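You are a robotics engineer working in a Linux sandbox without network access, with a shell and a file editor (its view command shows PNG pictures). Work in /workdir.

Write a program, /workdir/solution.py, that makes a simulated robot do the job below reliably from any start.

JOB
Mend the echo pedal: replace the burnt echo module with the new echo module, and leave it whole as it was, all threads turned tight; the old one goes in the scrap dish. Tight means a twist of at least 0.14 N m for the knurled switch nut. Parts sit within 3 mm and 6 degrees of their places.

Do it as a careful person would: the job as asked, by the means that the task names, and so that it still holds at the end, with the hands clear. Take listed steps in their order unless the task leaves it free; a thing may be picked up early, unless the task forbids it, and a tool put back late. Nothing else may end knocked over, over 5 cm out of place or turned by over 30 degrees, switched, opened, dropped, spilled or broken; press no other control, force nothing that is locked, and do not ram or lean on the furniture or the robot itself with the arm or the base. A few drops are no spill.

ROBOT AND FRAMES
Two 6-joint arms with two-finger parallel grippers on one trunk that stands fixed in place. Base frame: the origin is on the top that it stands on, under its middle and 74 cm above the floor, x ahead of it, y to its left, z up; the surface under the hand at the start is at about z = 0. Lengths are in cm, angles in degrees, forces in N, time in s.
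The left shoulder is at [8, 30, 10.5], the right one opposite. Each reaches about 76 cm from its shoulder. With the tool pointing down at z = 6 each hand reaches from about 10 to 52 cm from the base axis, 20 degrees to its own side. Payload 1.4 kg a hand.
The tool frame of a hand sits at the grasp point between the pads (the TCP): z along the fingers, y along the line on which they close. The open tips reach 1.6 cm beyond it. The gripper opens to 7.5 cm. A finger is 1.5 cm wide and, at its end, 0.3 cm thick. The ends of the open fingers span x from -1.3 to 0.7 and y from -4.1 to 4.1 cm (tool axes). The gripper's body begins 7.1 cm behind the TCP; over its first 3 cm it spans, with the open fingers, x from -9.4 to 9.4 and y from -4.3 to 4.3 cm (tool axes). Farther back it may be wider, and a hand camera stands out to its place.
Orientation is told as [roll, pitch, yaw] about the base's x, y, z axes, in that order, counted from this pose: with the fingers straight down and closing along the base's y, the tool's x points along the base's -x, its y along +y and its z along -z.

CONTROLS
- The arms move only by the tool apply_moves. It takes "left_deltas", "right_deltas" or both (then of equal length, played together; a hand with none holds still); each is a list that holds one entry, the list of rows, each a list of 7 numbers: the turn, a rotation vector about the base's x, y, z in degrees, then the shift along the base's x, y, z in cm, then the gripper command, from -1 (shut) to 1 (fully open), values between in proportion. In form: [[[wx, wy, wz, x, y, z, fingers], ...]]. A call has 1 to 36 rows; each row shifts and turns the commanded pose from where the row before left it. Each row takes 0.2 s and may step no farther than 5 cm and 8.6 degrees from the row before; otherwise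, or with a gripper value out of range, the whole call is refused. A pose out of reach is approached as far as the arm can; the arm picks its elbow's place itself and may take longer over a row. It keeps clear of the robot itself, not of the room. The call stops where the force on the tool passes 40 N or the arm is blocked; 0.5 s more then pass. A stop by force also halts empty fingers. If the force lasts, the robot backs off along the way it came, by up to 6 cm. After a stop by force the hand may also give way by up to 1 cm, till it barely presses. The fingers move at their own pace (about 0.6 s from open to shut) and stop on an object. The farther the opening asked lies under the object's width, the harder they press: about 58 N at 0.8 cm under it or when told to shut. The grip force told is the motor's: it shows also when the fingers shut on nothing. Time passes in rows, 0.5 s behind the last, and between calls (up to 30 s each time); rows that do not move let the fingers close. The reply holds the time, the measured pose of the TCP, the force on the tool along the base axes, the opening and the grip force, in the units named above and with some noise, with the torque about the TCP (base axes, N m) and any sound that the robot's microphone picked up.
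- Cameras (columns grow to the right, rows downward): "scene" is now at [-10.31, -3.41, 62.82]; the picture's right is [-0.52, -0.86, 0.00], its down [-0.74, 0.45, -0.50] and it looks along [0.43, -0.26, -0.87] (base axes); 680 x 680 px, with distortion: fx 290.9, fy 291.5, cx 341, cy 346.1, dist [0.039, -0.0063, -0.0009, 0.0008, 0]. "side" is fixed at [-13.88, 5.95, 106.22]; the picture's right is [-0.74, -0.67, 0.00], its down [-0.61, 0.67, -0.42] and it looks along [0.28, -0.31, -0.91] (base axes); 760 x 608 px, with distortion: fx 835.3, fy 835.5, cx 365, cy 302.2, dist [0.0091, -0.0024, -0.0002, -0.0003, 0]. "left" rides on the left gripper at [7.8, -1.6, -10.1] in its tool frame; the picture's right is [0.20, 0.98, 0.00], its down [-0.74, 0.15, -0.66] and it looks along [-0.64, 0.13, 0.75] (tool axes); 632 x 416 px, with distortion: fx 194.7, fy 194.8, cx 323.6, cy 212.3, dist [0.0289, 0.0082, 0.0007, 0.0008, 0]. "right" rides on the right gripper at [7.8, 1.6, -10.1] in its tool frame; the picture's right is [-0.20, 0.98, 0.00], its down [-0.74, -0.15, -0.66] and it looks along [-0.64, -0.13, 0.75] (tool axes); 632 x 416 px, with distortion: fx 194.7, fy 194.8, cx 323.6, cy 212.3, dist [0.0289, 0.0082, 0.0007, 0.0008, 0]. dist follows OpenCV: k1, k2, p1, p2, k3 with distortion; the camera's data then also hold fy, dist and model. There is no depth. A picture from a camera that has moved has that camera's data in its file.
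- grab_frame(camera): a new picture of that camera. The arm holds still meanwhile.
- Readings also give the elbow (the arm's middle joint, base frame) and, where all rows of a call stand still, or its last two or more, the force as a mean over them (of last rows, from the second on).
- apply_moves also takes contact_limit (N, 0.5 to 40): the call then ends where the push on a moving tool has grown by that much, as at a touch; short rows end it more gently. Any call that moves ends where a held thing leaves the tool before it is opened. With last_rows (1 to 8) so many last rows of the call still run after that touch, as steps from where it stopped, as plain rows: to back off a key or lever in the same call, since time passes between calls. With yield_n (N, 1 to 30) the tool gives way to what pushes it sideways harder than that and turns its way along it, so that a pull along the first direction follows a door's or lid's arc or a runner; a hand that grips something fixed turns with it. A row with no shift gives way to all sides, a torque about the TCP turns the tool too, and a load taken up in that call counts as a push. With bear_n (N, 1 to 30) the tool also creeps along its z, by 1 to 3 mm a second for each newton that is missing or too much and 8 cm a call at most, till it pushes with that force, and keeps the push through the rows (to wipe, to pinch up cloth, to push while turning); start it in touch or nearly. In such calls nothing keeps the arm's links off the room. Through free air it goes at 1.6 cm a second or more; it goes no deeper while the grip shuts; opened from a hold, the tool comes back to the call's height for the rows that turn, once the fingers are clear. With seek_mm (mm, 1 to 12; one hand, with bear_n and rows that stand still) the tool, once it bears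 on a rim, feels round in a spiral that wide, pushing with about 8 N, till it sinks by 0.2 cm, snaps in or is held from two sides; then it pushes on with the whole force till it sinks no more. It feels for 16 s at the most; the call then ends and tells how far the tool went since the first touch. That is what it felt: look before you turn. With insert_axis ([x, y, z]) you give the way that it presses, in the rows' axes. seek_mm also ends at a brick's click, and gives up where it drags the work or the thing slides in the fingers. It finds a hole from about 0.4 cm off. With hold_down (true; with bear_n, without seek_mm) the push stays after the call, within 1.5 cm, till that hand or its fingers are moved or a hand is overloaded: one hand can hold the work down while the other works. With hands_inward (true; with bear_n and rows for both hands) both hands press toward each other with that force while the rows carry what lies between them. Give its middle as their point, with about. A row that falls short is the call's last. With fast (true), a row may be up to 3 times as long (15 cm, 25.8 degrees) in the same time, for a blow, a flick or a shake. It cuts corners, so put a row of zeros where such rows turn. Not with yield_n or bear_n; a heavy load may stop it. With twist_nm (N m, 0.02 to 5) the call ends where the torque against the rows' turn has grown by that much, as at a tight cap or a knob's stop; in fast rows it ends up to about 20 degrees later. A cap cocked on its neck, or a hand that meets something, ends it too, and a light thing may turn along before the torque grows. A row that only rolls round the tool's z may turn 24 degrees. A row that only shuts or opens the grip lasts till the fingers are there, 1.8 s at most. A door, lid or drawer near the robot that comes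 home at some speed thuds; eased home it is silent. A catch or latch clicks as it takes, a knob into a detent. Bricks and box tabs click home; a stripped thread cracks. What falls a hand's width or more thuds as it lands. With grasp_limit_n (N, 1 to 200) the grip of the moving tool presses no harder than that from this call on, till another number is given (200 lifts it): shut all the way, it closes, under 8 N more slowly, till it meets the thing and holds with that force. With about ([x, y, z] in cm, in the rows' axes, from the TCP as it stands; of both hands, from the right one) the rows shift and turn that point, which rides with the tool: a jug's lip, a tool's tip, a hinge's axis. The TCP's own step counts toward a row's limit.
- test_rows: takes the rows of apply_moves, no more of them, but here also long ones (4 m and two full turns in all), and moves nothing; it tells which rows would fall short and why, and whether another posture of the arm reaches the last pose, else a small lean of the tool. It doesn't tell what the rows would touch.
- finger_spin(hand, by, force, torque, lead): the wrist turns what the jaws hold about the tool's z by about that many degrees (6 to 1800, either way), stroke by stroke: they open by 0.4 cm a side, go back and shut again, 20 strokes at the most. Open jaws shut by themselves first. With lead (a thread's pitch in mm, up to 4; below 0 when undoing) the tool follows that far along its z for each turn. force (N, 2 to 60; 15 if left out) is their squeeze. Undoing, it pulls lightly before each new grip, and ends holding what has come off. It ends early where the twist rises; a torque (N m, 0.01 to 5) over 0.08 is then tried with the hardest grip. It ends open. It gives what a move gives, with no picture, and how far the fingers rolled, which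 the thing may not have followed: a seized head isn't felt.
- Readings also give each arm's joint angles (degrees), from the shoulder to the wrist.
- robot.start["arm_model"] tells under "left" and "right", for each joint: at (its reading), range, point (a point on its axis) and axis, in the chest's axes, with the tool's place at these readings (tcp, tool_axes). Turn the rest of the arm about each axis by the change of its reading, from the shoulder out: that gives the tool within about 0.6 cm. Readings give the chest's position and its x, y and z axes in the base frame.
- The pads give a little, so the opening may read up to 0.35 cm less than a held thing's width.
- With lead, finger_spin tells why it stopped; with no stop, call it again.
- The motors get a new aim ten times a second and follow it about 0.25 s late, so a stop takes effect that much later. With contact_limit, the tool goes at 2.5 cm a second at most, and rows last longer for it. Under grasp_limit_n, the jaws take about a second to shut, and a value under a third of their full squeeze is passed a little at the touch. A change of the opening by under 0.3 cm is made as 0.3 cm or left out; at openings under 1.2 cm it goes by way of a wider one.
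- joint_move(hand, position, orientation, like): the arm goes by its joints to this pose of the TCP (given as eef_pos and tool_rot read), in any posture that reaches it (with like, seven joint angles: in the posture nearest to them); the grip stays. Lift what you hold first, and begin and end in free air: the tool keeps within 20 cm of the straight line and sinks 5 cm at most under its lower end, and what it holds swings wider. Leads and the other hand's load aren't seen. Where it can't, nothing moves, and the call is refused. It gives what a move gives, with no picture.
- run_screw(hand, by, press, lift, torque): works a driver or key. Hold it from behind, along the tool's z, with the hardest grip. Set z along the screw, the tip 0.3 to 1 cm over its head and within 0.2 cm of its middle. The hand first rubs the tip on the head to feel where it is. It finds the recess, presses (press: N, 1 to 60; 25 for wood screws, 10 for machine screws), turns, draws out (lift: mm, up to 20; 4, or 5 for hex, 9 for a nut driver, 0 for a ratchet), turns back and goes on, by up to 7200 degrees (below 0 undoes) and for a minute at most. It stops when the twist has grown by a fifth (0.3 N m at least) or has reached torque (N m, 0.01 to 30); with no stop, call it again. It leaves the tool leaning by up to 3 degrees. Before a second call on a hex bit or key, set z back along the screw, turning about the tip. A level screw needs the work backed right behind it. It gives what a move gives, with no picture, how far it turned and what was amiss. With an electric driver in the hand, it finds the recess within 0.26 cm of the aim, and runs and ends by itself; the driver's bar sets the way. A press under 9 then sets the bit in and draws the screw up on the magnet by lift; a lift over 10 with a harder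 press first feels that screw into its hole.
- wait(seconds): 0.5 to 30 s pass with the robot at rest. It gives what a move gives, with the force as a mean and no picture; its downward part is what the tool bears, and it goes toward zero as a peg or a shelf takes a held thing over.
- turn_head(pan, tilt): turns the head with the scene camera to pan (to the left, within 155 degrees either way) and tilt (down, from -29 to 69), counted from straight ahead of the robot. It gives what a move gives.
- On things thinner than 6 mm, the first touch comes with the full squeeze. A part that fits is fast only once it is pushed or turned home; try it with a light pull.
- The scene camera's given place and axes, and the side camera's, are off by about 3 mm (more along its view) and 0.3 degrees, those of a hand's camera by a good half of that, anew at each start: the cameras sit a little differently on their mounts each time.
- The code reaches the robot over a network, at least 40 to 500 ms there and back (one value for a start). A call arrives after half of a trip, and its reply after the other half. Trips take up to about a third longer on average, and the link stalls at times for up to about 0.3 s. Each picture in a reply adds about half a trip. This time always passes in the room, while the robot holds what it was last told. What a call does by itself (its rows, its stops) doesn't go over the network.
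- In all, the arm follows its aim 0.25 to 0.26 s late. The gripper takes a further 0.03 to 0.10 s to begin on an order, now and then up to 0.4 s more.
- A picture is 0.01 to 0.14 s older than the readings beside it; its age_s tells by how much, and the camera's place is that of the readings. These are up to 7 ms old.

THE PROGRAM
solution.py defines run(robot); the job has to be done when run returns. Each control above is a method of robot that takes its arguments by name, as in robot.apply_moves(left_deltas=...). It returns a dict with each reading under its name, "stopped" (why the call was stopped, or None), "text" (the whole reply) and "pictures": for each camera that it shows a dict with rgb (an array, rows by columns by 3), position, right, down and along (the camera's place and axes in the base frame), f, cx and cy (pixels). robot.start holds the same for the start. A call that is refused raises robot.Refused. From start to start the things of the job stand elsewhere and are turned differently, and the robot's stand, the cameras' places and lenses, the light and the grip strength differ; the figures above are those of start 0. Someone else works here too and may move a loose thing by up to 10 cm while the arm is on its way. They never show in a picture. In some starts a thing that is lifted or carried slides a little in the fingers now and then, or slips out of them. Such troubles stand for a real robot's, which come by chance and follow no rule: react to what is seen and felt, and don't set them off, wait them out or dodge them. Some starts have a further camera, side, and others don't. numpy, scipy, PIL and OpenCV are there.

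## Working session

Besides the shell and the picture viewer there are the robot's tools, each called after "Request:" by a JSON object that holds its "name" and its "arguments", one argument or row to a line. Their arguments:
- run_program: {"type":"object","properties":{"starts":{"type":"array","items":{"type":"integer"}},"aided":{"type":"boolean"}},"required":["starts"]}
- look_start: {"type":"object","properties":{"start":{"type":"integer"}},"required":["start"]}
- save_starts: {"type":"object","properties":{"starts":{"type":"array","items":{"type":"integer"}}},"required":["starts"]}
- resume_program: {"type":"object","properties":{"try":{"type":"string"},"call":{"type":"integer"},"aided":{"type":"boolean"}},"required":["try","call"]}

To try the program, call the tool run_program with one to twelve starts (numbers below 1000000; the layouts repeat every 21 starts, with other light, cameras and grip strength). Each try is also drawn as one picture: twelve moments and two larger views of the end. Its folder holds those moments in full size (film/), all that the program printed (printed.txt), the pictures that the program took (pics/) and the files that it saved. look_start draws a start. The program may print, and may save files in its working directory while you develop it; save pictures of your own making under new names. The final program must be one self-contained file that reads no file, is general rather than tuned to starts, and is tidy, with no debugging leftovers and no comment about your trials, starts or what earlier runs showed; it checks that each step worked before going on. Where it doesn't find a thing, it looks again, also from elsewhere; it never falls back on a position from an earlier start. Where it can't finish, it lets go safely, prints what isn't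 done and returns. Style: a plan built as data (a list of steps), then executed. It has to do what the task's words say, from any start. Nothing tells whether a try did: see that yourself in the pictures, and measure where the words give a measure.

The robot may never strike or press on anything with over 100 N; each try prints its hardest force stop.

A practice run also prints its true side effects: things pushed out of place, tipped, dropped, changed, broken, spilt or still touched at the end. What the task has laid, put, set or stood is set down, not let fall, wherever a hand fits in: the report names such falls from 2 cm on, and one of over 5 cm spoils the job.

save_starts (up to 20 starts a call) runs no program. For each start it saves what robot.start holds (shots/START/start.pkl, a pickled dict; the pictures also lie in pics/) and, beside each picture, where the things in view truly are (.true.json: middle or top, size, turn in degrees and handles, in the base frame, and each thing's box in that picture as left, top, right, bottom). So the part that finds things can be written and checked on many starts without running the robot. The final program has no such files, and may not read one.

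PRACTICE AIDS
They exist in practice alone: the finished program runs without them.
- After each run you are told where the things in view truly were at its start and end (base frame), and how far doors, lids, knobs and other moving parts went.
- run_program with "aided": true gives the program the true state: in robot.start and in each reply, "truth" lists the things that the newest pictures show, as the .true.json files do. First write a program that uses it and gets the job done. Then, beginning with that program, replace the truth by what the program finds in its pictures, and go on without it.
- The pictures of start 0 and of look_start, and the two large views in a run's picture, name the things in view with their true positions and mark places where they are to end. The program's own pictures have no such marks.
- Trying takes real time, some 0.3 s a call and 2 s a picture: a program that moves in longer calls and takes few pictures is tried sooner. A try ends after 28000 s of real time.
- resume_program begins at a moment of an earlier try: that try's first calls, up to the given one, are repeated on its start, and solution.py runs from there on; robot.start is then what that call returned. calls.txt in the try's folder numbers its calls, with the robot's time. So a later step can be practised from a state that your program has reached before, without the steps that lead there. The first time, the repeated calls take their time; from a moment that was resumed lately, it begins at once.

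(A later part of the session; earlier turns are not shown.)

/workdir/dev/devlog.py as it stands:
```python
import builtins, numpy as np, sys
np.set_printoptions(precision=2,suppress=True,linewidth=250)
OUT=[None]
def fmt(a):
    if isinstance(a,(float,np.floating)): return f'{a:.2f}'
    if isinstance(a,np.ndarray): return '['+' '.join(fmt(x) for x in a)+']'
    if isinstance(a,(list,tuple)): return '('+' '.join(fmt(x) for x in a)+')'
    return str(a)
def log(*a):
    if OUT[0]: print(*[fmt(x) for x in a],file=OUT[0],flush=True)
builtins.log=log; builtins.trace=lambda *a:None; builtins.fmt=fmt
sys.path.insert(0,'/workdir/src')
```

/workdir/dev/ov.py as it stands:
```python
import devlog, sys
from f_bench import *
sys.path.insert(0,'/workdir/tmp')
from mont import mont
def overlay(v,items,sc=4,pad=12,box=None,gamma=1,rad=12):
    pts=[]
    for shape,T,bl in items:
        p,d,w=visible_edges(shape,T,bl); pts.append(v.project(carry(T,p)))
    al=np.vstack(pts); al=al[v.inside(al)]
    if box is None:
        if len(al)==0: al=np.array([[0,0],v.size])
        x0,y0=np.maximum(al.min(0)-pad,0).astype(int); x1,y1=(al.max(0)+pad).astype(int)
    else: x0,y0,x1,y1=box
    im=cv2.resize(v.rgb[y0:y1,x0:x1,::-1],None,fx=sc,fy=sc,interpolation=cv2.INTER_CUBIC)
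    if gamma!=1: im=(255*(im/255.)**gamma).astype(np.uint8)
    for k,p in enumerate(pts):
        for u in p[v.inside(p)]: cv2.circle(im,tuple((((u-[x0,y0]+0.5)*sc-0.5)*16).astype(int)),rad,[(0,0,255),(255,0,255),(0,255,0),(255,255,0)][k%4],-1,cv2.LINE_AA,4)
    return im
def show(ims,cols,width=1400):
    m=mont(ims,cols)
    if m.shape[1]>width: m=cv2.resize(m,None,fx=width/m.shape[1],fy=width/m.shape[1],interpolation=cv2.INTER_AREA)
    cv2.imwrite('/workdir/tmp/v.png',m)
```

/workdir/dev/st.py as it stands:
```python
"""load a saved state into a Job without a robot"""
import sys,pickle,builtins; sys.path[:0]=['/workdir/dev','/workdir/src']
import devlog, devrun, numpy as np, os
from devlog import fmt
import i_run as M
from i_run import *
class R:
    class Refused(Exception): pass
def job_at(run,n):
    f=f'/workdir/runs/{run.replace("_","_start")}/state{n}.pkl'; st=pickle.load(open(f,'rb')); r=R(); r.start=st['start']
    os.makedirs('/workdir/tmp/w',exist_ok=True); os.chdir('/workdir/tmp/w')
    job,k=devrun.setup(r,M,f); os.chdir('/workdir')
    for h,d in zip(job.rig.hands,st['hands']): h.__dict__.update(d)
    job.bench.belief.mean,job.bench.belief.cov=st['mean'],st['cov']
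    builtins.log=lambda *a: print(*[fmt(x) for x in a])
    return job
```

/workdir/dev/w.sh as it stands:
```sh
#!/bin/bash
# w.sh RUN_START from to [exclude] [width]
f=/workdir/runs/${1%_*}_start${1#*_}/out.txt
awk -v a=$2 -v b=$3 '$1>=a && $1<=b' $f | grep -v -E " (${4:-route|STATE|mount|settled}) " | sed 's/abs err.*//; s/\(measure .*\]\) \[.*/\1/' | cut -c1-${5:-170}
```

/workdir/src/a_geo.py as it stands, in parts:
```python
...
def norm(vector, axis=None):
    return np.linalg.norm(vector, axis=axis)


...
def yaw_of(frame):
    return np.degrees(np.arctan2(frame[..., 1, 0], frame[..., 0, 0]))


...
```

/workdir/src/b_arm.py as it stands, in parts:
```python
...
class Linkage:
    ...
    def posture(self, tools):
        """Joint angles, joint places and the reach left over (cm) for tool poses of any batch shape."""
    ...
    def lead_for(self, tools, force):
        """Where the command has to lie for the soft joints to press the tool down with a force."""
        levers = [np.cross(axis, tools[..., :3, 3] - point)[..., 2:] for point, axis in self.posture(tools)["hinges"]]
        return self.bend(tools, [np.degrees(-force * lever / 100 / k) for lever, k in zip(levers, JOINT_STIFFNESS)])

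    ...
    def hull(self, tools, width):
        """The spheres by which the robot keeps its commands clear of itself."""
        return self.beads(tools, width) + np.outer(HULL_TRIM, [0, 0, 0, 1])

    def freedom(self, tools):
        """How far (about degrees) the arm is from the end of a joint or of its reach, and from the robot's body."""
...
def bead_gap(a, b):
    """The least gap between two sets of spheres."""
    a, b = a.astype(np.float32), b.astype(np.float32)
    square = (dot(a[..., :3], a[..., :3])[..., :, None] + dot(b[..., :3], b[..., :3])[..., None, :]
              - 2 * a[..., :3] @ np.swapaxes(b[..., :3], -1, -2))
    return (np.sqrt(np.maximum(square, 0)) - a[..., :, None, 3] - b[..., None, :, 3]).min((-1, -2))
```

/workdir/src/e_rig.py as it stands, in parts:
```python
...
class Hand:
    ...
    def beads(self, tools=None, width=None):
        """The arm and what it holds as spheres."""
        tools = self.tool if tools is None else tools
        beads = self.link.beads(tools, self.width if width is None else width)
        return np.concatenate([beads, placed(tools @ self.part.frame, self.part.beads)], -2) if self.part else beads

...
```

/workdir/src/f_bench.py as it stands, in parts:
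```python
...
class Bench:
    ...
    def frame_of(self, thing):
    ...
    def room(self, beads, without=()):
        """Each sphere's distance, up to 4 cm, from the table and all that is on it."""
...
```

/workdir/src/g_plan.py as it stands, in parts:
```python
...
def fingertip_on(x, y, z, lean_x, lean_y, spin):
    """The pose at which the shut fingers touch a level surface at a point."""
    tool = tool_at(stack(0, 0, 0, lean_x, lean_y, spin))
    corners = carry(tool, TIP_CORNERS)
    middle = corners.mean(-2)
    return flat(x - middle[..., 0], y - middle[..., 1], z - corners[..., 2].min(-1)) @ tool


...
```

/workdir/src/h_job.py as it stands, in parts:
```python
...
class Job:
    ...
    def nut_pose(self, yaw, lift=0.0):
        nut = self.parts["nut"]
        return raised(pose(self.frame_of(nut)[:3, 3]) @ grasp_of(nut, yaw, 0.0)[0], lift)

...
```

```bash
cd /workdir; cat dev/tr.py; ls runs/041_start13/tr | sed -n 40,75p | tr '\n' ' '; ls runs/041_start13/film; python - <<'E'
import sys; sys.path.insert(0,'dev')
from st import *
job=job_at('041_13',148)
print(fmt(job.frame_of(job.pedal)[:3,3]), yaw_of(job.frame_of(job.pedal)))
nut=job.parts['nut']; R=job.rig.hands[1]; L=job.rig.hands[0]
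hold=job.frame_of(job.pedal)@fingertip_on(-7.1,0.06,COVER_Z,-17.71,-24.61,85.83)
print('nut',job.frame_of(nut)[:3,3])
for yaw in np.linspace(56.8-77.7,56.8+77.7,12):
    t=job.nut_pose(yaw); a=R.aim(t)
    print(f'{yaw:6.1f}',fmt(R.link.posture(a)['q']),fmt(R.link.freedom(a)),'apart',fmt(bead_gap(R.link.hull(t,2.0),L.link.hull(hold,0.0)[6:])),fmt(bead_gap(R.link.hull(a,2.0),L.link.hull(L.link.lead_for(L.aim(hold),23),0.0)[6:])),'room',fmt(job.bench.room(R.link.beads(t,2.0))[22:].min()))
print(R.link.range)
E
```

```text
"""python tr.py RUN glob... : shows traced fits"""
import sys,glob,pickle; sys.path.insert(0,'/workdir/dev')
from ov import *
def crop(d,size=460,dots=True):
    px=d['px']; h,w=d['rgb'].shape[:2]; px=px[(px[:,0]>0)&(px[:,0]<w)&(px[:,1]>0)&(px[:,1]<h)]
    if len(px)==0: px=np.array([[0,0],[w,h]])
    c=(px.min(0)+px.max(0))/2; r=max(np.ptp(px,axis=0).max()/2+8,36); sc=size/(2*r)
    M=np.array([[sc,0,size/2-sc*c[0]],[0,sc,size/2-sc*c[1]]])
    im=cv2.warpAffine(d['rgb'][...,::-1],M,(size,size),flags=cv2.INTER_CUBIC)
    if dots:
        for u in px@M[:,:2].T+M[:,2]: cv2.circle(im,tuple((u*16).astype(int)),14,(0,0,255),-1,cv2.LINE_AA,4)
    return im
if __name__=='__main__':
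    run=glob.glob(f'/workdir/runs/{int(sys.argv[1].split("_")[0]):03d}_*{sys.argv[1].partition("_")[2]}')[0]; ims=[]
    raw='-r' in sys.argv; full='-f' in sys.argv
    for g in [a for a in sys.argv[2:] if a[0]!='-']:
        g=f'{int(g):04d}*' if g.isdigit() else g
        for f in sorted(glob.glob(f'{run}/tr/{g}*')):
            d=pickle.load(open(f,'rb'))
            if full:
                im=d['rgb'][...,::-1].copy()
                for u in d['px']: cv2.circle(im,tuple((u*16).astype(int)),8,(0,0,255),-1,cv2.LINE_AA,4)
            else: im=crop(d,dots=not raw)
            cv2.putText(im,f'{f.split("/")[-1][:-4]} {d["match"]:.2f}',(4,16),0,0.55,(0,255,255),2); ims.append(im)
    show(ims[:12],2 if full else 3 if len(ims)<=9 else 4)
0213_nut.pkl 0213_pedal.pkl 0215_nut.pkl 0215_pedal.pkl 0221_nut.pkl 0221_pedal.pkl 0227_nut.pkl 0227_pedal.pkl 0233_nut.pkl 0233_pedal.pkl 0240_nut.pkl 0240_pedal.pkl 0246_nut.pkl 0246_pedal.pkl 0254_nut.pkl 0254_pedal.pkl 0260_nut.pkl 0260_pedal.pkl 0268_nut.pkl 0268_pedal.pkl 0275_nut.pkl 0275_pedal.pkl 0284_nut.pkl 0284_pedal.pkl 0292_nut.pkl 0292_pedal.pkl 0305_nut.pkl 0312_nut.pkl 0314_pedal.pkl 0317_pedal.pkl 0322_pedal.pkl 0333_cover.pkl 0340_cover.pkl 0342_pedal.pkl 0345_pedal.pkl 0357_pedal.pkl 00_0s.png
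01_27s.png
02_83s.png
03_125s.png
04_188s.png
05_298s.png
06_472s.png
07_674s.png
08_828s.png
09_981s.png
10_1206s.png
11_1357s.png
[14.24 -8.33 0.00] -107.1381770065127
nut [ 12.38 -14.35   3.7 ]
 -20.9 [51.98 -19.33 137.01 61.95 0.72 73.68] 26.05 apart 6.15 5.51 room 2.37
  -6.8 [53.26 -16.84 135.38 61.10 0.72 60.96] 26.90 apart 5.24 4.45 room 2.37
   7.4 [55.09 -14.68 133.87 60.44 0.72 48.79] 27.56 apart 4.34 3.53 room 2.37
  21.5 [57.34 -12.90 132.57 59.97 0.72 37.04] 28.03 apart 3.69 2.85 room 2.37
  35.6 [60.09 -11.47 131.48 59.63 0.72 24.79] 28.37 apart 3.39 2.54 room 2.37
  49.7 [62.85 -10.61 130.81 59.44 0.72 13.55] 24.92 apart 3.55 2.70 room 2.37
  63.9 [65.71 -10.24 130.51 59.36 0.72 2.41] 17.83 apart 4.13 3.28 room 2.37
  78.0 [68.60 -10.35 130.60 59.39 0.72 -8.70] 15.00 apart 4.00 4.22 room 2.37
  92.1 [71.43 -10.95 131.07 59.51 0.72 -19.87] 17.28 apart 3.72 5.38 room 2.37
 106.2 [74.11 -12.01 131.90 59.75 0.72 -31.19] 23.95 apart 3.87 6.67 room 2.37
 120.4 [76.56 -13.53 133.04 60.13 0.72 -42.74] 27.87 apart 4.39 7.97 room 2.37
 134.5 [78.67 -15.47 134.43 60.67 0.72 -54.63] 27.33 apart 5.18 9.12 room 2.37
[[-160.5  160.5]
 [ -88.   118. ]
 [   2.   175. ]
 [ -88.    88. ]
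 [ -88.    88. ]
 [-118.   118. ]]
```

```bash
cd /workdir; python dev/tr.py 41_start13 '0165_ped*' '0174_ped*' '0185_ped*' '0213_ped*' -f
```

```text
(no output)
```

View /workdir/tmp/v.png

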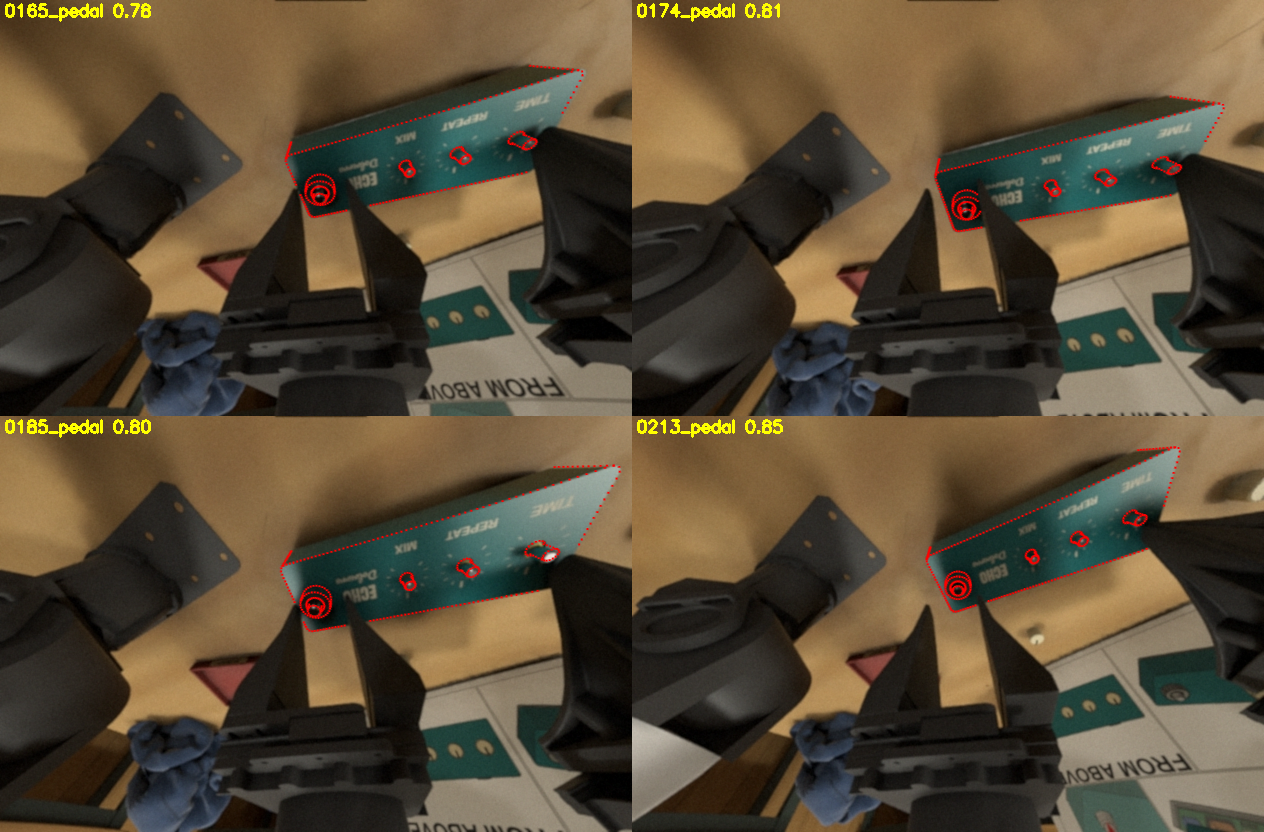

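View /workdir/runs/041_start13/film/06_472s.png

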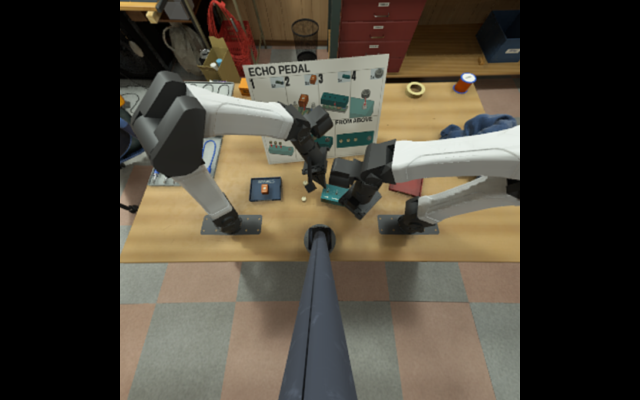

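```bash
cd /workdir; dev/w.sh 041_13 505 522 "STATE|mount|touch" 220 | tail -12; echo; dev/w.sh 041_14 305 345 "STATE|mount|measure" 330 | head -50;  dev/w.sh 041_20 20 36 "STATE|mount|measure" 330 | head -50
```

```text
516 measure right cover 0.92 187 0.26 [-0.01 0.01 0.00 0.07 0.08 -0.09]
516    TRUTH observe cover believed [-0.01 -0.01 0.27 0.06 0.09 0.01] true [-0.02 0.10 0.15 1.00] tilt 0 
516 borne [-0.01 -0.01 0.27 0.06 0.09 0.01] [-0.50 0.50 3.60]
520 measure right pedal 0.84 257 1.25 [0.08 0.02 -0.18 -0.03 -0.22 -0.21]
520 gauge cover 0.94 224.80 [-0.01 0.00 0.32 0.03 0.16 -0.02] was 0.32
520    TRUTH seat cover believed [0.00 0.00 0.32 0.00 0.00 0.00] true [0.00 0.00 0.05 0.00] tilt 0 
520 askew 0.00
520 == screw_on nut 0.90
520 best right [-125.36 -23.50 0.00] 35.08
520 best right [-61.60 -4.28 0.00] 0.31
520 route right [8.37 0.00 0.00 0.00] [0.00 0.00]
522 measure right nut 0.99 45 0.33 [-0.21 -0.21 -0.02 0.05 0.04 -0.00]

310 settled right [0.12 -0.01 0.05 -0.20 -0.04 0.28]
311 touch right [0.07 -0.06 0.46 -0.29 -0.46 0.08] [0.50 -0.70 0.00]
311 set down cover [-0.03 -0.05 0.10 -0.09 -0.41 -0.18]
315 == pull_off burnt module
315 best right [-5.61 5.65 -1.10 -1.06 7.39 -23.39 -64.77] 5.57
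315 route right [6.69 0.00 0.00 0.00] [0.00 0.00]
316 route left [7.44 10.44 17.97 -0.32] [0.00 0.07]
320 settled left [-0.04 -0.02 0.03 -0.15 0.19 0.11]
325 settled left [0.02 -0.02 0.13 -0.13 0.04 0.18]
326 touch left [0.00 -0.01 0.64 -0.11 -0.34 0.14] [0.60 -3.40 3.60]
327    !! apply_moves (left hand out of reach, approached as far as the arm can: row 2 (row 2: the arm would meet the robot's body; short by 0.5 cm and 1.0 degrees))
327 TROUBLE pull_off the left hand does not press as it should
329 best right [30.81 -1.91 -0.94 -1.04 11.75 -34.83 -82.10] 6.25
329 route left [6.69 0.00 0.00 0.00] [0.00 0.00]
334 settled left [0.04 -0.05 0.04 -0.09 0.17 -0.02]
338 settled left [0.05 0.01 0.02 -0.13 -0.12 0.02]
339 touch left [0.00 0.09 0.56 0.13 -0.05 0.00] [0.40 0.50 1.00]
340    !! apply_moves (left hand out of reach, approached as far as the arm can: row 1 (row 1: the arm would meet the robot's body; short by 1.2 cm and 3.0 degrees))
340 TROUBLE pull_off the left hand does not press as it should
342 best right [41.53 14.14 -1.21 -1.08 6.09 -24.89 -68.55] 6.11
342 route left [6.80 0.00 0.00 0.00] [0.00 0.00]
21 == pull_off knob 3
21 best right [-1.10 17.28 -3.89 -1.29 1.54 -27.74 -102.45] 7.60
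21 route right [10.50 7.14 -8.05 0.48] [0.00 0.04]
22 route left [9.29 11.68 18.00 -0.34] [0.00 0.25]
28 settled left [-0.02 -0.03 0.06 -0.12 0.13 -0.15]
33 settled left [0.03 -0.01 0.14 -0.01 -0.18 0.09]
34 touch left [0.01 -0.11 0.69 -0.32 0.00 0.08] [-0.30 -1.30 2.90]
35    !! apply_moves (left hand out of reach, approached as far as the arm can: row 4 (row 4: the arm would meet the robot's body; short by 0.8 cm and 1.0 degrees))
35 TROUBLE pull_off the left hand does not press as it should
```

```bash
cd /workdir; grep -h -E "best|!!" runs/041_start14/out.txt | awk '$1>=315' | cut -c1-200; python - <<'E'
import sys; sys.path.insert(0,'dev')
from st import *
def parts(link,tools):
    j,hull=link.posture(tools),link.hull(tools,3.0)
    d=norm(hull[:,None,:3]-link.stand[None,:,:3],2)-hull[:,None,3]-link.stand[None,:,3]
    i,k=np.unravel_index(np.argmin(d[:-4]),d[:-4].shape)
    return 'bead',i,hull[i],'stand',k,link.stand[k],d[i,k]
for run,n,holds,top in (('041_14',315,[(-1.10,-1.06,7.39,-23.39,-64.77),(-0.94,-1.04,11.75,-34.83,-82.10),(-1.21,-1.08,6.09,-24.89,-68.55)],BOARD_Z),('041_20',21,[(-3.89,-1.29,1.54,-27.74,-102.45)],COVER_Z)):
    job=job_at(run,n); R=job.rig.hands[1]; L=job.rig.hands[0]
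    print(run,fmt(job.frame_of(job.pedal)[:3,3]), yaw_of(job.frame_of(job.pedal)))
    for h in holds:
        hold=job.frame_of(job.pedal)@fingertip_on(h[0],h[1],top,*h[2:]); a=L.aim(hold)
        print('err',fmt(gap(hold,a)))
        for f in (0,5,10,23):
            t=L.link.lead_for(a,f)
            print(f,fmt(t[:3,3]),fmt(L.link.posture(t)['q']),fmt(L.link.freedom(t)),fmt(parts(L.link,t)),'low',fmt((L.link.hull(t,0.)[:,2]-L.link.hull(t,0.)[:,3]).min()))
E
```

```text
315 best right [-5.61 5.65 -1.10 -1.06 7.39 -23.39 -64.77] 5.57
327    !! apply_moves (left hand out of reach, approached as far as the arm can: row 2 (row 2: the arm would meet the robot's body; short by 0.5 cm and 1.0 degrees))
329 best right [30.81 -1.91 -0.94 -1.04 11.75 -34.83 -82.10] 6.25
340    !! apply_moves (left hand out of reach, approached as far as the arm can: row 1 (row 1: the arm would meet the robot's body; short by 1.2 cm and 3.0 degrees))
342 best right [41.53 14.14 -1.21 -1.08 6.09 -24.89 -68.55] 6.11
352    !! apply_moves (left hand out of reach, approached as far as the arm can: row 2 (row 2: the arm would meet the robot's body; short by 0.7 cm and 1.0 degrees))
354 best right [-173.05 -24.64 -1.11 -1.08 13.17 -31.92 -100.38] 7.39
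367    !! apply_moves (left hand out of reach, approached as far as the arm can: row 1 (row 1: the arm would meet the robot's body; short by 1.8 cm and 4.0 degrees))
369 best right [27.30 23.52 -1.27 -1.19 5.54 -22.74 -79.43] 7.21
379    !! apply_moves (left hand out of reach, approached as far as the arm can: row 2 (row 2: the arm would meet the robot's body; short by 0.5 cm and 1.0 degrees))
381 best right [40.43 3.36 -0.99 -1.00 13.15 -33.81 -49.57] 6.53
391    !! apply_moves (left hand out of reach, approached as far as the arm can: row 2 (row 2: the arm would meet the robot's body; short by 1.0 cm and 2.0 degrees))
041_14 [20.12 -21.23 0.00] -78.27579058283234
err [-0.39 0.26 -0.11 3.19 -4.93 -2.75]
0 [18.84 -20.12 2.92] [-81.27 39.80 76.47 38.71 4.60 58.76] 21.52 (bead 30 [10.08 -20.09 9.93 1.25] stand 21 [6.40 -22.38 3.00 4.00] 2.92) low 1.16
5 [18.18 -18.44 0.38] [-81.27 41.57 77.63 40.98 3.28 58.26] 12.38 (bead 30 [9.69 -19.02 7.70 1.25] stand 21 [6.40 -22.38 3.00 4.00] 1.40) low -1.40
10 [17.49 -16.62 -1.95] [-81.27 43.34 78.80 43.26 1.96 57.76] 8.33 (bead 30 [9.29 -17.85 5.60 1.25] stand 21 [6.40 -22.38 3.00 4.00] 0.72) low -3.75
23 [15.62 -11.32 -7.02] [-81.27 47.95 81.83 49.17 -1.47 56.45] 15.02 (bead 32 [11.84 -18.39 0.82 1.25] stand 21 [6.40 -22.38 3.00 4.00] 1.84) low -8.81
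err [-0.53 0.28 -0.09 3.30 -5.07 -1.68]
0 [18.85 -20.02 2.78] [-83.69 31.47 98.36 14.13 10.67 76.47] 16.27 (bead 30 [8.97 -16.94 7.12 1.25] stand 21 [6.40 -22.38 3.00 4.00] 2.04) low 1.21
5 [18.14 -17.90 -0.38] [-83.69 33.23 99.62 17.76 8.98 75.71] 11.73 (bead 32 [10.28 -19.57 7.45 1.25] stand 21 [6.40 -22.38 3.00 4.00] 1.29) low -2.03
10 [17.39 -15.51 -3.25] [-83.69 34.99 100.89 21.39 7.30 74.94] 7.37 (bead 32 [9.89 -18.05 4.69 1.25] stand 21 [6.40 -22.38 3.00 4.00] 0.56) low -4.96
23 [15.31 -8.34 -9.15] [-83.69 39.56 104.18 30.82 2.91 72.95] 15.75 (bead 48 [10.96 -14.87 7.90 4.10] stand 21 [6.40 -22.38 3.00 4.00] 1.96) low -10.93
err [-0.39 0.26 -0.14 3.15 -4.95 -2.61]
0 [18.81 -19.96 2.94] [-81.03 37.50 80.85 35.02 3.34 62.64] 22.57 (bead 30 [9.99 -19.20 9.83 1.25] stand 21 [6.40 -22.38 3.00 4.00] 3.09) low 1.19
5 [18.14 -18.16 0.33] [-81.03 39.27 82.04 37.55 2.09 62.11] 14.98 (bead 30 [9.59 -18.04 7.59 1.25] stand 21 [6.40 -22.38 3.00 4.00] 1.83) low -1.45
10 [17.45 -16.20 -2.06] [-81.03 41.04 83.23 40.09 0.84 61.58] 11.43 (bead 31 [10.81 -18.82 6.16 1.25] stand 21 [6.40 -22.38 3.00 4.00] 1.24) low -3.86
23 [15.55 -10.52 -7.16] [-81.03 45.63 86.33 46.67 -2.40 60.19] 17.56 (bead 32 [11.45 -17.27 0.81 1.25] stand 21 [6.40 -22.38 3.00 4.00] 2.26) low -8.95
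041_20 [18.90 -21.04 0.00] -57.98098377638089
err [0.87 1.18 -0.54 1.56 -1.61 3.88]
0 [14.33 -19.04 5.83] [-89.27 31.30 86.99 35.99 12.20 77.29] 20.32 (bead 21 [11.33 -17.56 5.98 0.80] stand 21 [6.40 -22.40 3.00 4.00] 2.72) low 4.14
5 [13.76 -17.37 3.18] [-89.27 32.99 88.19 38.57 10.21 76.70] 13.82 (bead 20 [11.67 -19.27 4.98 0.80] stand 21 [6.40 -22.40 3.00 4.00] 1.64) low 1.44
10 [13.18 -15.51 0.73] [-89.27 34.68 89.38 41.15 8.22 76.12] 9.46 (bead 28 [7.56 -17.67 6.08 0.85] stand 21 [6.40 -22.40 3.00 4.00] 0.91) low -1.04
23 [11.63 -9.96 -4.54] [-89.27 39.06 92.50 47.86 3.04 74.59] 16.97 (bead 48 [6.60 -17.32 11.92 4.10] stand 21 [6.40 -22.40 3.00 4.00] 2.16) low -6.33
```

```bash
cd /workdir; grep -h -E "==|best" runs/041_start17/out.txt | cut -c1-120 | head -60 | awk '{printf "%s | ", $0} END {print ""}'; grep -h "out of reach" runs/041_start17/out.txt | sed -E 's/row [0-9]+/row/g; s/short by.*//' | awk '{k=$0; sub(/^[0-9]+/,"",k); if(k!=p){print $1,k}; p=k}' | cut -c1-200 | head -30;  dev/w.sh 041_17 255 312 "STATE|mount|measure|gauge|TRUTH" 250 | head -60
```

```text
0 == survey | 15 == calibrate left | 22 == calibrate right | 29 == pull_off knob 3 | 29 best left [48.26 -24.52 3.38 1.01 -26.81 20.04 119.33] 7.78 | 56 == park knob 3 | 71 == pull_off knob 2 | 71 best left [167.86 16.42 1.15 -0.76 11.08 17.69 -99.21] 5.28 | 100 == park knob 2 | 116 == pull_off knob 1 | 116 best right [107.98 11.05 -1.26 -0.51 23.88 2.77 40.52] 4.49 | 142 == park knob 1 | 158 == unscrew nut | 158 best right [101.08 159.36 -7.05 -0.89 1.95 -29.97 105.41] 4.60 | 313 best right [29.55 143.57 -7.10 -1.15 5.62 -25.78 111.13] 5.26 | 482 == park nut | 496 == lift_off cover | 496 best right [130.22 -1.81 -0.07] 0.10 | 518 == park cover | 528 == pull_off burnt module | 528 best left [100.00 -23.92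 -0.95 1.02 -32.04 -8.94 62.81] 11.04 | 554 == discard burnt module | 567 best right [108.92 -6.06 0.00] 0.26 | 592 == plug_in new module 0.25 | 594 best left [-26.63 -8.20 0.00] 0.48 | 630 best right [-0.13 0.94 165.79] 0.19 | 646 == fit cover 0.30 | 646 best right [-180.00 -4.63 -0.11] 0.20 | 650 best right [-163.96 -5.74 -0.10] 0.23 | 695 == screw_on nut 0.90 | 695 best right [152.86 -14.56 0.00] 2.65 | 733 best right [103.65 158.03 -7.08 -0.78 -9.07 -29.43 96.25] 5.28 | 936 best right [105.57 148.67 -5.90 1.32 -4.56 -29.51 92.63] 5.80 | 1022 == plug_in knob 1 0.45 | 1022 best right [-131.46 -7.01 0.00] 0.60 | 1031 best right [-120.64 -6.75 0.00] 0.61 | 1071 best right [-0.35 1.56 105.61] 0.12 | 1087 == plug_in knob 2 0.45 | 1087 best right [-107.93 -7.56 0.00] 0.96 | 1129 best right [-0.32 1.44 163.61] 0.13 | 1146 == plug_in knob 3 0.45 | 1146 best right [174.05 -8.32 0.00] 0.64 | 1184 best right [-0.07 1.09 180.00] 0.14 | 1199 == withdraw | 
3     !! apply_moves (left hand out of reach, approached as far as the arm can: row (row: joint 4 at its end (1 is at the shoulder); 
179     !! apply_moves (right hand out of reach, approached as far as the arm can: row (row: the arm would meet the robot's body; 
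255    !! apply_moves (right hand out of reach, approached as far as the arm can: row 1 (row 1: the arm would meet the robot's body; short by 0.4 cm and 2.0 degrees))
256    !! apply_moves (right hand out of reach, approached as far as the arm can: row 1 (row 1: the arm would meet the robot's body; short by 0.4 cm and 2.0 degrees))
257    !! apply_moves (right hand out of reach, approached as far as the arm can: row 1 (row 1: the arm would meet the robot's body; short by 0.4 cm and 2.0 degrees))
257 settled right [0.12 -0.85 -0.08 -1.83 -0.38 -4.85]
258 shut nut 1.92 2.15
259    !! apply_moves (right hand out of reach, approached as far as the arm can: row 1 (row 1: the arm would meet the robot's body; short by 0.8 cm and 3.0 degrees))
259 stroke 0.14 False [0.18 -0.60 -0.05 -1.54 -0.72 0.56] [3.70 3.10 18.70] [0.03 -0.11 -0.02] 1.92
260    !! apply_moves (right hand out of reach, approached as far as the arm can: row 1 (row 1: the arm would meet the robot's body; short by 0.5 cm and 2.0 degrees))
261    !! apply_moves (right hand out of reach, approached as far as the arm can: row 1 (row 1: the arm would meet the robot's body; short by 0.7 cm and 2.0 degrees))
262    !! apply_moves (right hand out of reach, approached as far as the arm can: row 1 (row 1: the arm would meet the robot's body; short by 0.8 cm and 2.0 degrees))
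264    !! apply_moves (right hand out of reach, approached as far as the arm can: row 1 (row 1: the arm would meet the robot's body; short by 0.4 cm and 5.0 degrees))
266    !! apply_moves (right hand out of reach, approached as far as the arm can: row 1 (row 1: the arm would meet the robot's body; short by 0.3 cm and 2.0 degrees))
267    !! apply_moves (right hand out of reach, approached as far as the arm can: row 1 (row 1: the arm would meet the robot's body; short by 0.4 cm and 2.0 degrees))
268    !! apply_moves (right hand out of reach, approached as far as the arm can: row 1 (row 1: the arm would meet the robot's body; short by 0.4 cm and 2.0 degrees))
268 settled right [0.17 -0.82 -0.06 -1.92 -0.31 -5.16]
269 shut nut 1.92 2.15
270    !! apply_moves (right hand out of reach, approached as far as the arm can: row 1 (row 1: the arm would meet the robot's body; short by 0.8 cm and 3.0 degrees))
270 stroke 0.16 False [0.22 -0.59 -0.03 -1.68 -0.90 0.57] [2.50 3.90 18.30] [-0.01 -0.14 0.05] 1.92
273    !! apply_moves (right hand out of reach, approached as far as the arm can: row 1 (row 1: the arm would meet the robot's body; short by 0.4 cm and 5.0 degrees))
275    !! apply_moves (right hand out of reach, approached as far as the arm can: row 1 (row 1: the arm would meet the robot's body; short by 0.3 cm and 2.0 degrees))
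276    !! apply_moves (right hand out of reach, approached as far as the arm can: row 1 (row 1: the arm would meet the robot's body; short by 0.3 cm and 2.0 degrees))
277    !! apply_moves (right hand out of reach, approached as far as the arm can: row 1 (row 1: the arm would meet the robot's body; short by 0.4 cm and 2.0 degrees))
277 settled right [0.14 -0.82 -0.09 -1.81 -0.45 -5.40]
278 shut nut 1.93 2.15
279    !! apply_moves (right hand out of reach, approached as far as the arm can: row 1 (row 1: the arm would meet the robot's body; short by 0.7 cm and 3.0 degrees))
279 stroke 0.14 False [0.19 -0.58 -0.03 -1.55 -0.95 -0.04] [-0.10 6.20 18.40] [-0.08 -0.27 0.04] 1.93
280    !! apply_moves (right hand out of reach, approached as far as the arm can: row 1 (row 1: the arm would meet the robot's body; short by 0.5 cm and 2.0 degrees))
283    !! apply_moves (right hand out of reach, approached as far as the arm can: row 1 (row 1: the arm would meet the robot's body; short by 0.5 cm and 4.0 degrees))
285    !! apply_moves (right hand out of reach, approached as far as the arm can: row 1 (row 1: the arm would meet the robot's body; short by 0.5 cm and 3.0 degrees))
286    !! apply_moves (right hand out of reach, approached as far as the arm can: row 1 (row 1: the arm would meet the robot's body; short by 0.4 cm and 3.0 degrees))
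287    !! apply_moves (right hand out of reach, approached as far as the arm can: row 1 (row 1: the arm would meet the robot's body; short by 0.4 cm and 3.0 degrees))
287 settled right [-0.07 -0.51 -0.07 -0.88 0.23 -3.89]
288 shut nut 1.92 2.15
289    !! apply_moves (right hand out of reach, approached as far as the arm can: row 1 (row 1: the arm would meet the robot's body; short by 0.5 cm and 4.0 degrees))
289 stroke 0.10 False [0.09 -0.31 -0.02 -1.03 -0.38 -0.16] [-0.10 8.00 17.50] [0.16 -0.17 -0.08] 1.92
292    !! apply_moves (right hand out of reach, approached as far as the arm can: row 1 (row 1: the arm would meet the robot's body; short by 0.4 cm and 3.0 degrees))
294    !! apply_moves (right hand out of reach, approached as far as the arm can: row 1 (row 1: the arm would meet the robot's body; short by 0.5 cm and 3.0 degrees))
295    !! apply_moves (right hand out of reach, approached as far as the arm can: row 1 (row 1: the arm would meet the robot's body; short by 0.7 cm and 3.0 degrees))
296    !! apply_moves (right hand out of reach, approached as far as the arm can: row 1 (row 1: the arm would meet the robot's body; short by 0.6 cm and 3.0 degrees))
296 settled right [-0.50 0.40 -0.21 1.43 1.20 -2.96]
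297 shut nut 1.93 2.15
298    !! apply_moves (right hand out of reach, approached as far as the arm can: row 1 (row 1: the arm would meet the robot's body; short by 0.6 cm and 5.0 degrees))
298 stroke 0.02 False [-0.18 0.54 -0.04 1.28 0.57 -0.05] [1.00 5.80 16.60] [0.16 0.06 0.03] 1.93
301    !! apply_moves (right hand out of reach, approached as far as the arm can: row 1 (row 1: the arm would meet the robot's body; short by 0.4 cm and 3.0 degrees))
303    !! apply_moves (right hand out of reach, approached as far as the arm can: row 1 (row 1: the arm would meet the robot's body; short by 0.4 cm and 3.0 degrees))
304    !! apply_moves (right hand out of reach, approached as far as the arm can: row 1 (row 1: the arm would meet the robot's body; short by 0.6 cm and 3.0 degrees))
305    !! apply_moves (right hand out of reach, approached as far as the arm can: row 1 (row 1: the arm would meet the robot's body; short by 0.5 cm and 3.0 degrees))
305 settled right [-0.41 0.49 -0.07 2.01 1.06 -3.08]
306 shut nut 1.93 2.15
307    !! apply_moves (right hand out of reach, approached as far as the arm can: row 1 (row 1: the arm would meet the robot's body; short by 0.7 cm and 5.0 degrees))
307 stroke 0.15 False [-0.20 0.58 0.02 1.97 0.72 0.02] [1.90 3.80 17.20] [0.13 -0.02 -0.03] 1.93
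308    !! apply_moves (right hand out of reach, approached as far as the arm can: row 1 (row 1: the arm would meet the robot's body; short by 0.6 cm and 2.0 degrees))
309    !! apply_moves (stopped in row 1 (right hand): the arm was blocked (hand on something outside); the commanded pose is now the measured one)
309 TROUBLE unscrew the right hand was stopped in row 1 (right hand): the arm was blocked (hand on something outside); the commanded pose is now the measured one
```

```bash
cd /workdir; dev/w.sh 041_17 158 200 "STATE|mount|measure|gauge" 200 | head -40; dev/w.sh 041_17 880 940 "STATE|mount|measure|gauge" 200 | head -40; python - <<'E'
import sys; sys.path.insert(0,'dev')
from st import *
job=job_at('041_17',158)
def parts(link,tools,other):
    j,hull=link.posture(tools),link.hull(tools,3.0)
    shoulder, upper = j["shoulder"], j["elbow"] - j["shoulder"]
    own = [(shoulder, 5.3), (0.35 * shoulder + 0.65 * link.base - 4.3 * UP, 5.3)]
    own += [(shoulder + share * upper, 4.4) for share in (0.2, 0.4, 0.6)]
    own=np.array([[*p,r] for p,r in own]); out=[]
    for nm,B,sl in (('stand',link.stand,slice(0,-4)),('own',own,slice(20,-10)),('other',other,slice(0,None))):
        idx=np.arange(len(hull))[sl]
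        d=norm(hull[sl][:,None,:3]-B[None,:,:3],2)-hull[sl][:,None,3]-B[None,:,3]
        i,k=np.unravel_index(np.argmin(d),d.shape); out+=[nm,idx[i],k,d[i,k]]
    return out
print(fmt(job.frame_of(job.pedal)[:3,3]), yaw_of(job.frame_of(job.pedal)))
nut=job.parts['nut']; R=job.rig.hands[1]; L=job.rig.hands[0]
hold=job.frame_of(job.pedal)@fingertip_on(-7.05,-0.89,COVER_Z,1.95,-29.97,105.41)
print('nut',job.frame_of(nut)[:3,3],'base',R.link.base)
for yaw in np.linspace(21,181,12):
    t=job.nut_pose(yaw); a=R.aim(t)
    print(f'{yaw:6.1f}',fmt(R.link.posture(a)['q']),fmt(R.link.freedom(a)),fmt(parts(R.link,a,L.link.hull(L.link.lead_for(L.aim(hold),23),0.0))), fmt(gap(t,a)))
E
```

```text
158 pointer 0.49 4.00 4.50
158 == unscrew nut
158 best right [101.08 159.36 -7.05 -0.89 1.95 -29.97 105.41] 4.60
158 route right [5.06 0.00 0.00 0.00] [0.00 0.34]
159 route left [10.51 8.92 10.51 -0.50] [0.00 0.38]
164 settled left [0.07 -0.03 0.06 0.16 -0.12 -0.10]
167 settled left [0.07 -0.03 0.02 -0.11 -0.45 0.03]
168 touch left [0.03 -0.04 0.36 -0.18 -0.13 0.00] [-0.30 -0.30 1.40]
169 touch left [-0.06 -0.05 0.63 -0.57 0.20 0.03] [1.80 -1.50 4.10]
170 holding left [1.37 -1.71 22.63] [-0.24 0.38 -0.55 0.41 0.80 -0.34]
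170 route right [9.02 11.80 -6.08 -0.37] [0.00 0.00]
172    TRUTH seat nut believed [0.00 0.00 0.06 0.00 0.00 0.00] true [0.03 -0.02 -0.05 0.00] tilt 0 
174    TRUTH seat nut believed [0.00 0.00 0.07 0.00 0.00 0.00] true [0.03 -0.02 -0.05 0.00] tilt 0 
177 settled right [0.00 -0.05 -0.10 0.12 -0.03 -0.15]
178 shut nut 2.02 2.15
179    !! apply_moves (right hand out of reach, approached as far as the arm can: row 7 (row 7: the arm would meet the robot's body; short by 0.0 cm and 6.0 degrees))
179 stroke 0.07 False [0.00 0.15 0.13 1.01 -0.40 0.62] [1.20 0.20 5.60] [-0.06 -0.05 0.00] 1.95
182    TRUTH seat nut believed [0.00 0.00 0.03 0.00 0.00 0.00] true [-0.04 0.05 0.05 39.00] tilt 0 
185 settled right [-0.32 -0.26 -0.15 -0.83 0.96 0.10]
186 shut nut 1.93 2.15
187    !! apply_moves (right hand out of reach, approached as far as the arm can: row 7 (row 7: the arm would meet the robot's body; short by 0.0 cm and 4.0 degrees))
187 stroke 0.03 False [-0.12 0.33 0.25 -0.69 -3.09 2.58] [6.60 -1.80 11.00] [0.33 0.57 -0.07] 1.93
193    TRUTH seat nut believed [0.00 0.00 0.00 0.00 0.00 0.00] true [-0.06 -0.01 0.05 88.00] tilt 0 
196 settled right [0.26 0.18 -0.17 0.46 -0.85 0.28]
197 shut nut 1.95 2.15
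198    !! apply_moves (right hand out of reach, approached as far as the arm can: row 7 (row 7: the arm would meet the robot's body; short by 0.1 cm and 7.0 degrees))
198 stroke 0.00 False [-0.17 0.05 0.24 0.96 -0.59 -1.44] [0.80 0.30 14.40] [0.10 -0.06 -0.06] 1.95
882    TRUTH seat nut believed [0.00 0.00 0.46 0.00 0.00 0.00] true [-0.02 0.08 0.25 128.00] tilt 0 
885 settled right [-0.07 0.01 0.03 0.05 0.14 -0.10]
886 shut nut 2.07 2.15
887    !! apply_moves (right hand out of reach, approached as far as the arm can: row 12 (row 12: the arm would meet the robot's body; short by 0.1 cm and 8.0 degrees))
887 stroke 0.46 False [0.20 -0.12 -0.02 -0.08 -0.47 1.11] [0.20 -0.30 0.00] [0.01 0.01 0.08] 2.09
890    TRUTH seat nut believed [0.00 0.00 0.41 0.00 0.00 0.00] true [-0.02 0.08 0.15 50.00] tilt 0 
892 settled right [-0.06 -0.01 -0.04 0.16 0.10 -0.18]
893 shut nut 2.03 2.15
894    !! apply_moves (right hand out of reach, approached as far as the arm can: row 12 (row 12: the arm would meet the robot's body; short by 0.1 cm and 8.0 degrees))
894 stroke 0.41 False [0.13 -0.05 0.03 -0.03 -0.62 2.59] [1.20 -0.70 2.80] [-0.21 0.26 0.01] 1.95
898    TRUTH seat nut believed [0.00 0.00 0.38 0.00 0.00 0.00] true [-0.02 0.08 0.15 -14.00] tilt 0 
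901 settled right [-0.10 0.11 0.04 0.21 0.05 -0.12]
902 shut nut 2.04 2.15
903    !! apply_moves (right hand out of reach, approached as far as the arm can: row 12 (row 12: the arm would meet the robot's body; short by 0.1 cm and 8.0 degrees))
903 stroke 0.38 False [0.16 -0.11 0.05 -0.08 -0.66 3.32] [2.00 2.10 1.60] [-0.08 0.45 0.16] 2.04
907    TRUTH seat nut believed [0.00 0.00 0.37 0.00 0.00 0.00] true [0.04 0.01 0.15 -90.00] tilt 0 
910 settled right [0.02 0.13 0.02 0.15 -0.02 0.16]
911 shut nut 2.06 2.15
912    !! apply_moves (right hand out of reach, approached as far as the arm can: row 12 (row 12: the arm would meet the robot's body; short by 0.1 cm and 8.0 degrees))
912 stroke 0.37 False [0.12 0.02 0.04 -0.39 -0.44 2.33] [1.80 0.20 0.90] [-0.19 0.36 0.04] 2.04
916    TRUTH seat nut believed [0.00 0.00 0.35 0.00 0.00 0.00] true [-0.04 -0.06 0.15 -163.00] tilt 0 
918 settled right [-0.04 0.02 -0.03 0.02 0.15 -0.23]
919 shut nut 1.93 2.15
920    !! apply_moves (right hand out of reach, approached as far as the arm can: row 12 (row 12: the arm would meet the robot's body; short by 0.1 cm and 8.0 degrees))
920 stroke 0.35 False [0.23 -0.15 0.06 -0.11 -0.25 3.22] [-0.30 -1.60 2.70] [-0.02 0.22 0.09] 1.93
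924    TRUTH seat nut believed [0.00 0.00 0.31 0.00 0.00 0.00] true [-0.04 -0.06 0.15 122.00] tilt 0 
927 settled right [-0.08 0.06 -0.04 -0.03 0.16 0.21]
928 shut nut 2.06 2.15
929    !! apply_moves (right hand out of reach, approached as far as the arm can: row 11 (row 11: the arm would meet the robot's body; short by 0.1 cm and 4.0 degrees))
929 stroke 0.31 False [0.18 -0.23 0.12 0.07 -0.79 -1.00] [0.60 -1.30 4.50] [-0.17 0.38 0.17] 2.04
929 TROUBLE screw_on the nut does not get tight
930    !! apply_moves (right hand out of reach, approached as far as the arm can: row 1 (row 1: the arm would meet the robot's body; short by 0.3 cm and 1.0 degrees))
931    !! apply_moves (right hand out of reach, approached as far as the arm can: row 1 (row 1: the arm would meet the robot's body; short by 0.4 cm and 2.0 degrees))
936 best right [105.57 148.67 -5.90 1.32 -4.56 -29.51 92.63] 5.80
936 route right [9.33 14.52 -9.07 0.16] [0.00 0.01]
937 route left [8.14 0.00 0.00 0.00] [0.00 0.00]
[15.50 -11.05 0.00] -127.77209548616537
nut [ 11.64 -16.03   3.7 ] base [  5.99 -30.01  10.51]
  21.0 [56.61 -17.35 135.96 63.42 0.84 38.21] 17.05 (stand 1 16 2.17 own 25 0 5.07 other 48 50 3.90) [0.31 0.49 0.13 1.27 -1.78 2.61]
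  35.5 [59.64 -15.90 134.97 62.96 0.84 26.24] 19.16 (stand 1 16 2.53 own 45 0 3.94 other 48 50 3.47) [0.31 0.53 0.12 1.36 -1.72 2.61]
  50.1 [62.67 -15.03 134.36 62.70 0.84 15.27] 17.56 (stand 1 16 2.90 own 45 0 2.26 other 48 50 3.51) [0.31 0.58 0.13 1.45 -1.64 2.61]
  64.6 [66.03 -14.63 134.07 62.59 0.84 3.63] 9.14 (stand 0 16 2.56 own 45 0 0.86 other 48 50 4.03) [0.29 0.63 0.14 1.54 -1.55 2.61]
  79.2 [69.19 -14.77 134.18 62.63 0.84 -7.22] 5.01 (stand 0 16 2.16 own 45 2 0.17 other 48 50 4.88) [0.27 0.68 0.15 1.63 -1.47 2.61]
  93.7 [72.49 -15.47 134.67 62.83 0.84 -18.91] 7.34 (stand 0 16 1.80 own 45 0 0.56 other 48 50 6.09) [0.24 0.74 0.17 1.71 -1.37 2.61]
 108.3 [75.42 -16.61 135.46 63.18 0.84 -29.98] 13.46 (stand 0 16 1.58 own 45 0 1.65 other 48 50 7.36) [0.20 0.78 0.19 1.78 -1.28 2.61]
 122.8 [78.28 -18.35 136.62 63.76 0.84 -42.12] 12.86 (stand 0 16 1.48 own 45 0 3.33 other 48 50 8.75) [0.16 0.83 0.21 1.84 -1.19 2.61]
 137.4 [80.56 -20.40 137.92 64.51 0.84 -53.84] 13.17 (stand 0 16 1.53 own 24 0 4.08 other 48 50 9.99) [0.12 0.86 0.24 1.88 -1.12 2.61]
 151.9 [82.44 -23.01 139.47 65.57 0.84 -66.97] 12.68 (stand 8 16 1.45 own 24 0 3.61 other 48 50 11.17) [0.08 0.89 0.27 1.92 -1.05 2.61]
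 166.5 [83.47 -25.74 140.98 66.79 0.84 -79.93] 11.69 (stand 14 16 1.28 own 24 0 3.37 other 48 50 12.07) [0.04 0.90 0.30 1.94 -1.02 2.61]
 181.0 [83.57 -28.85 142.55 68.33 0.84 -94.83] 10.88 (stand 20 16 1.15 own 35 0 2.59 other 45 48 12.03) [0.01 0.91 0.33 1.94 -1.02 2.61]
```

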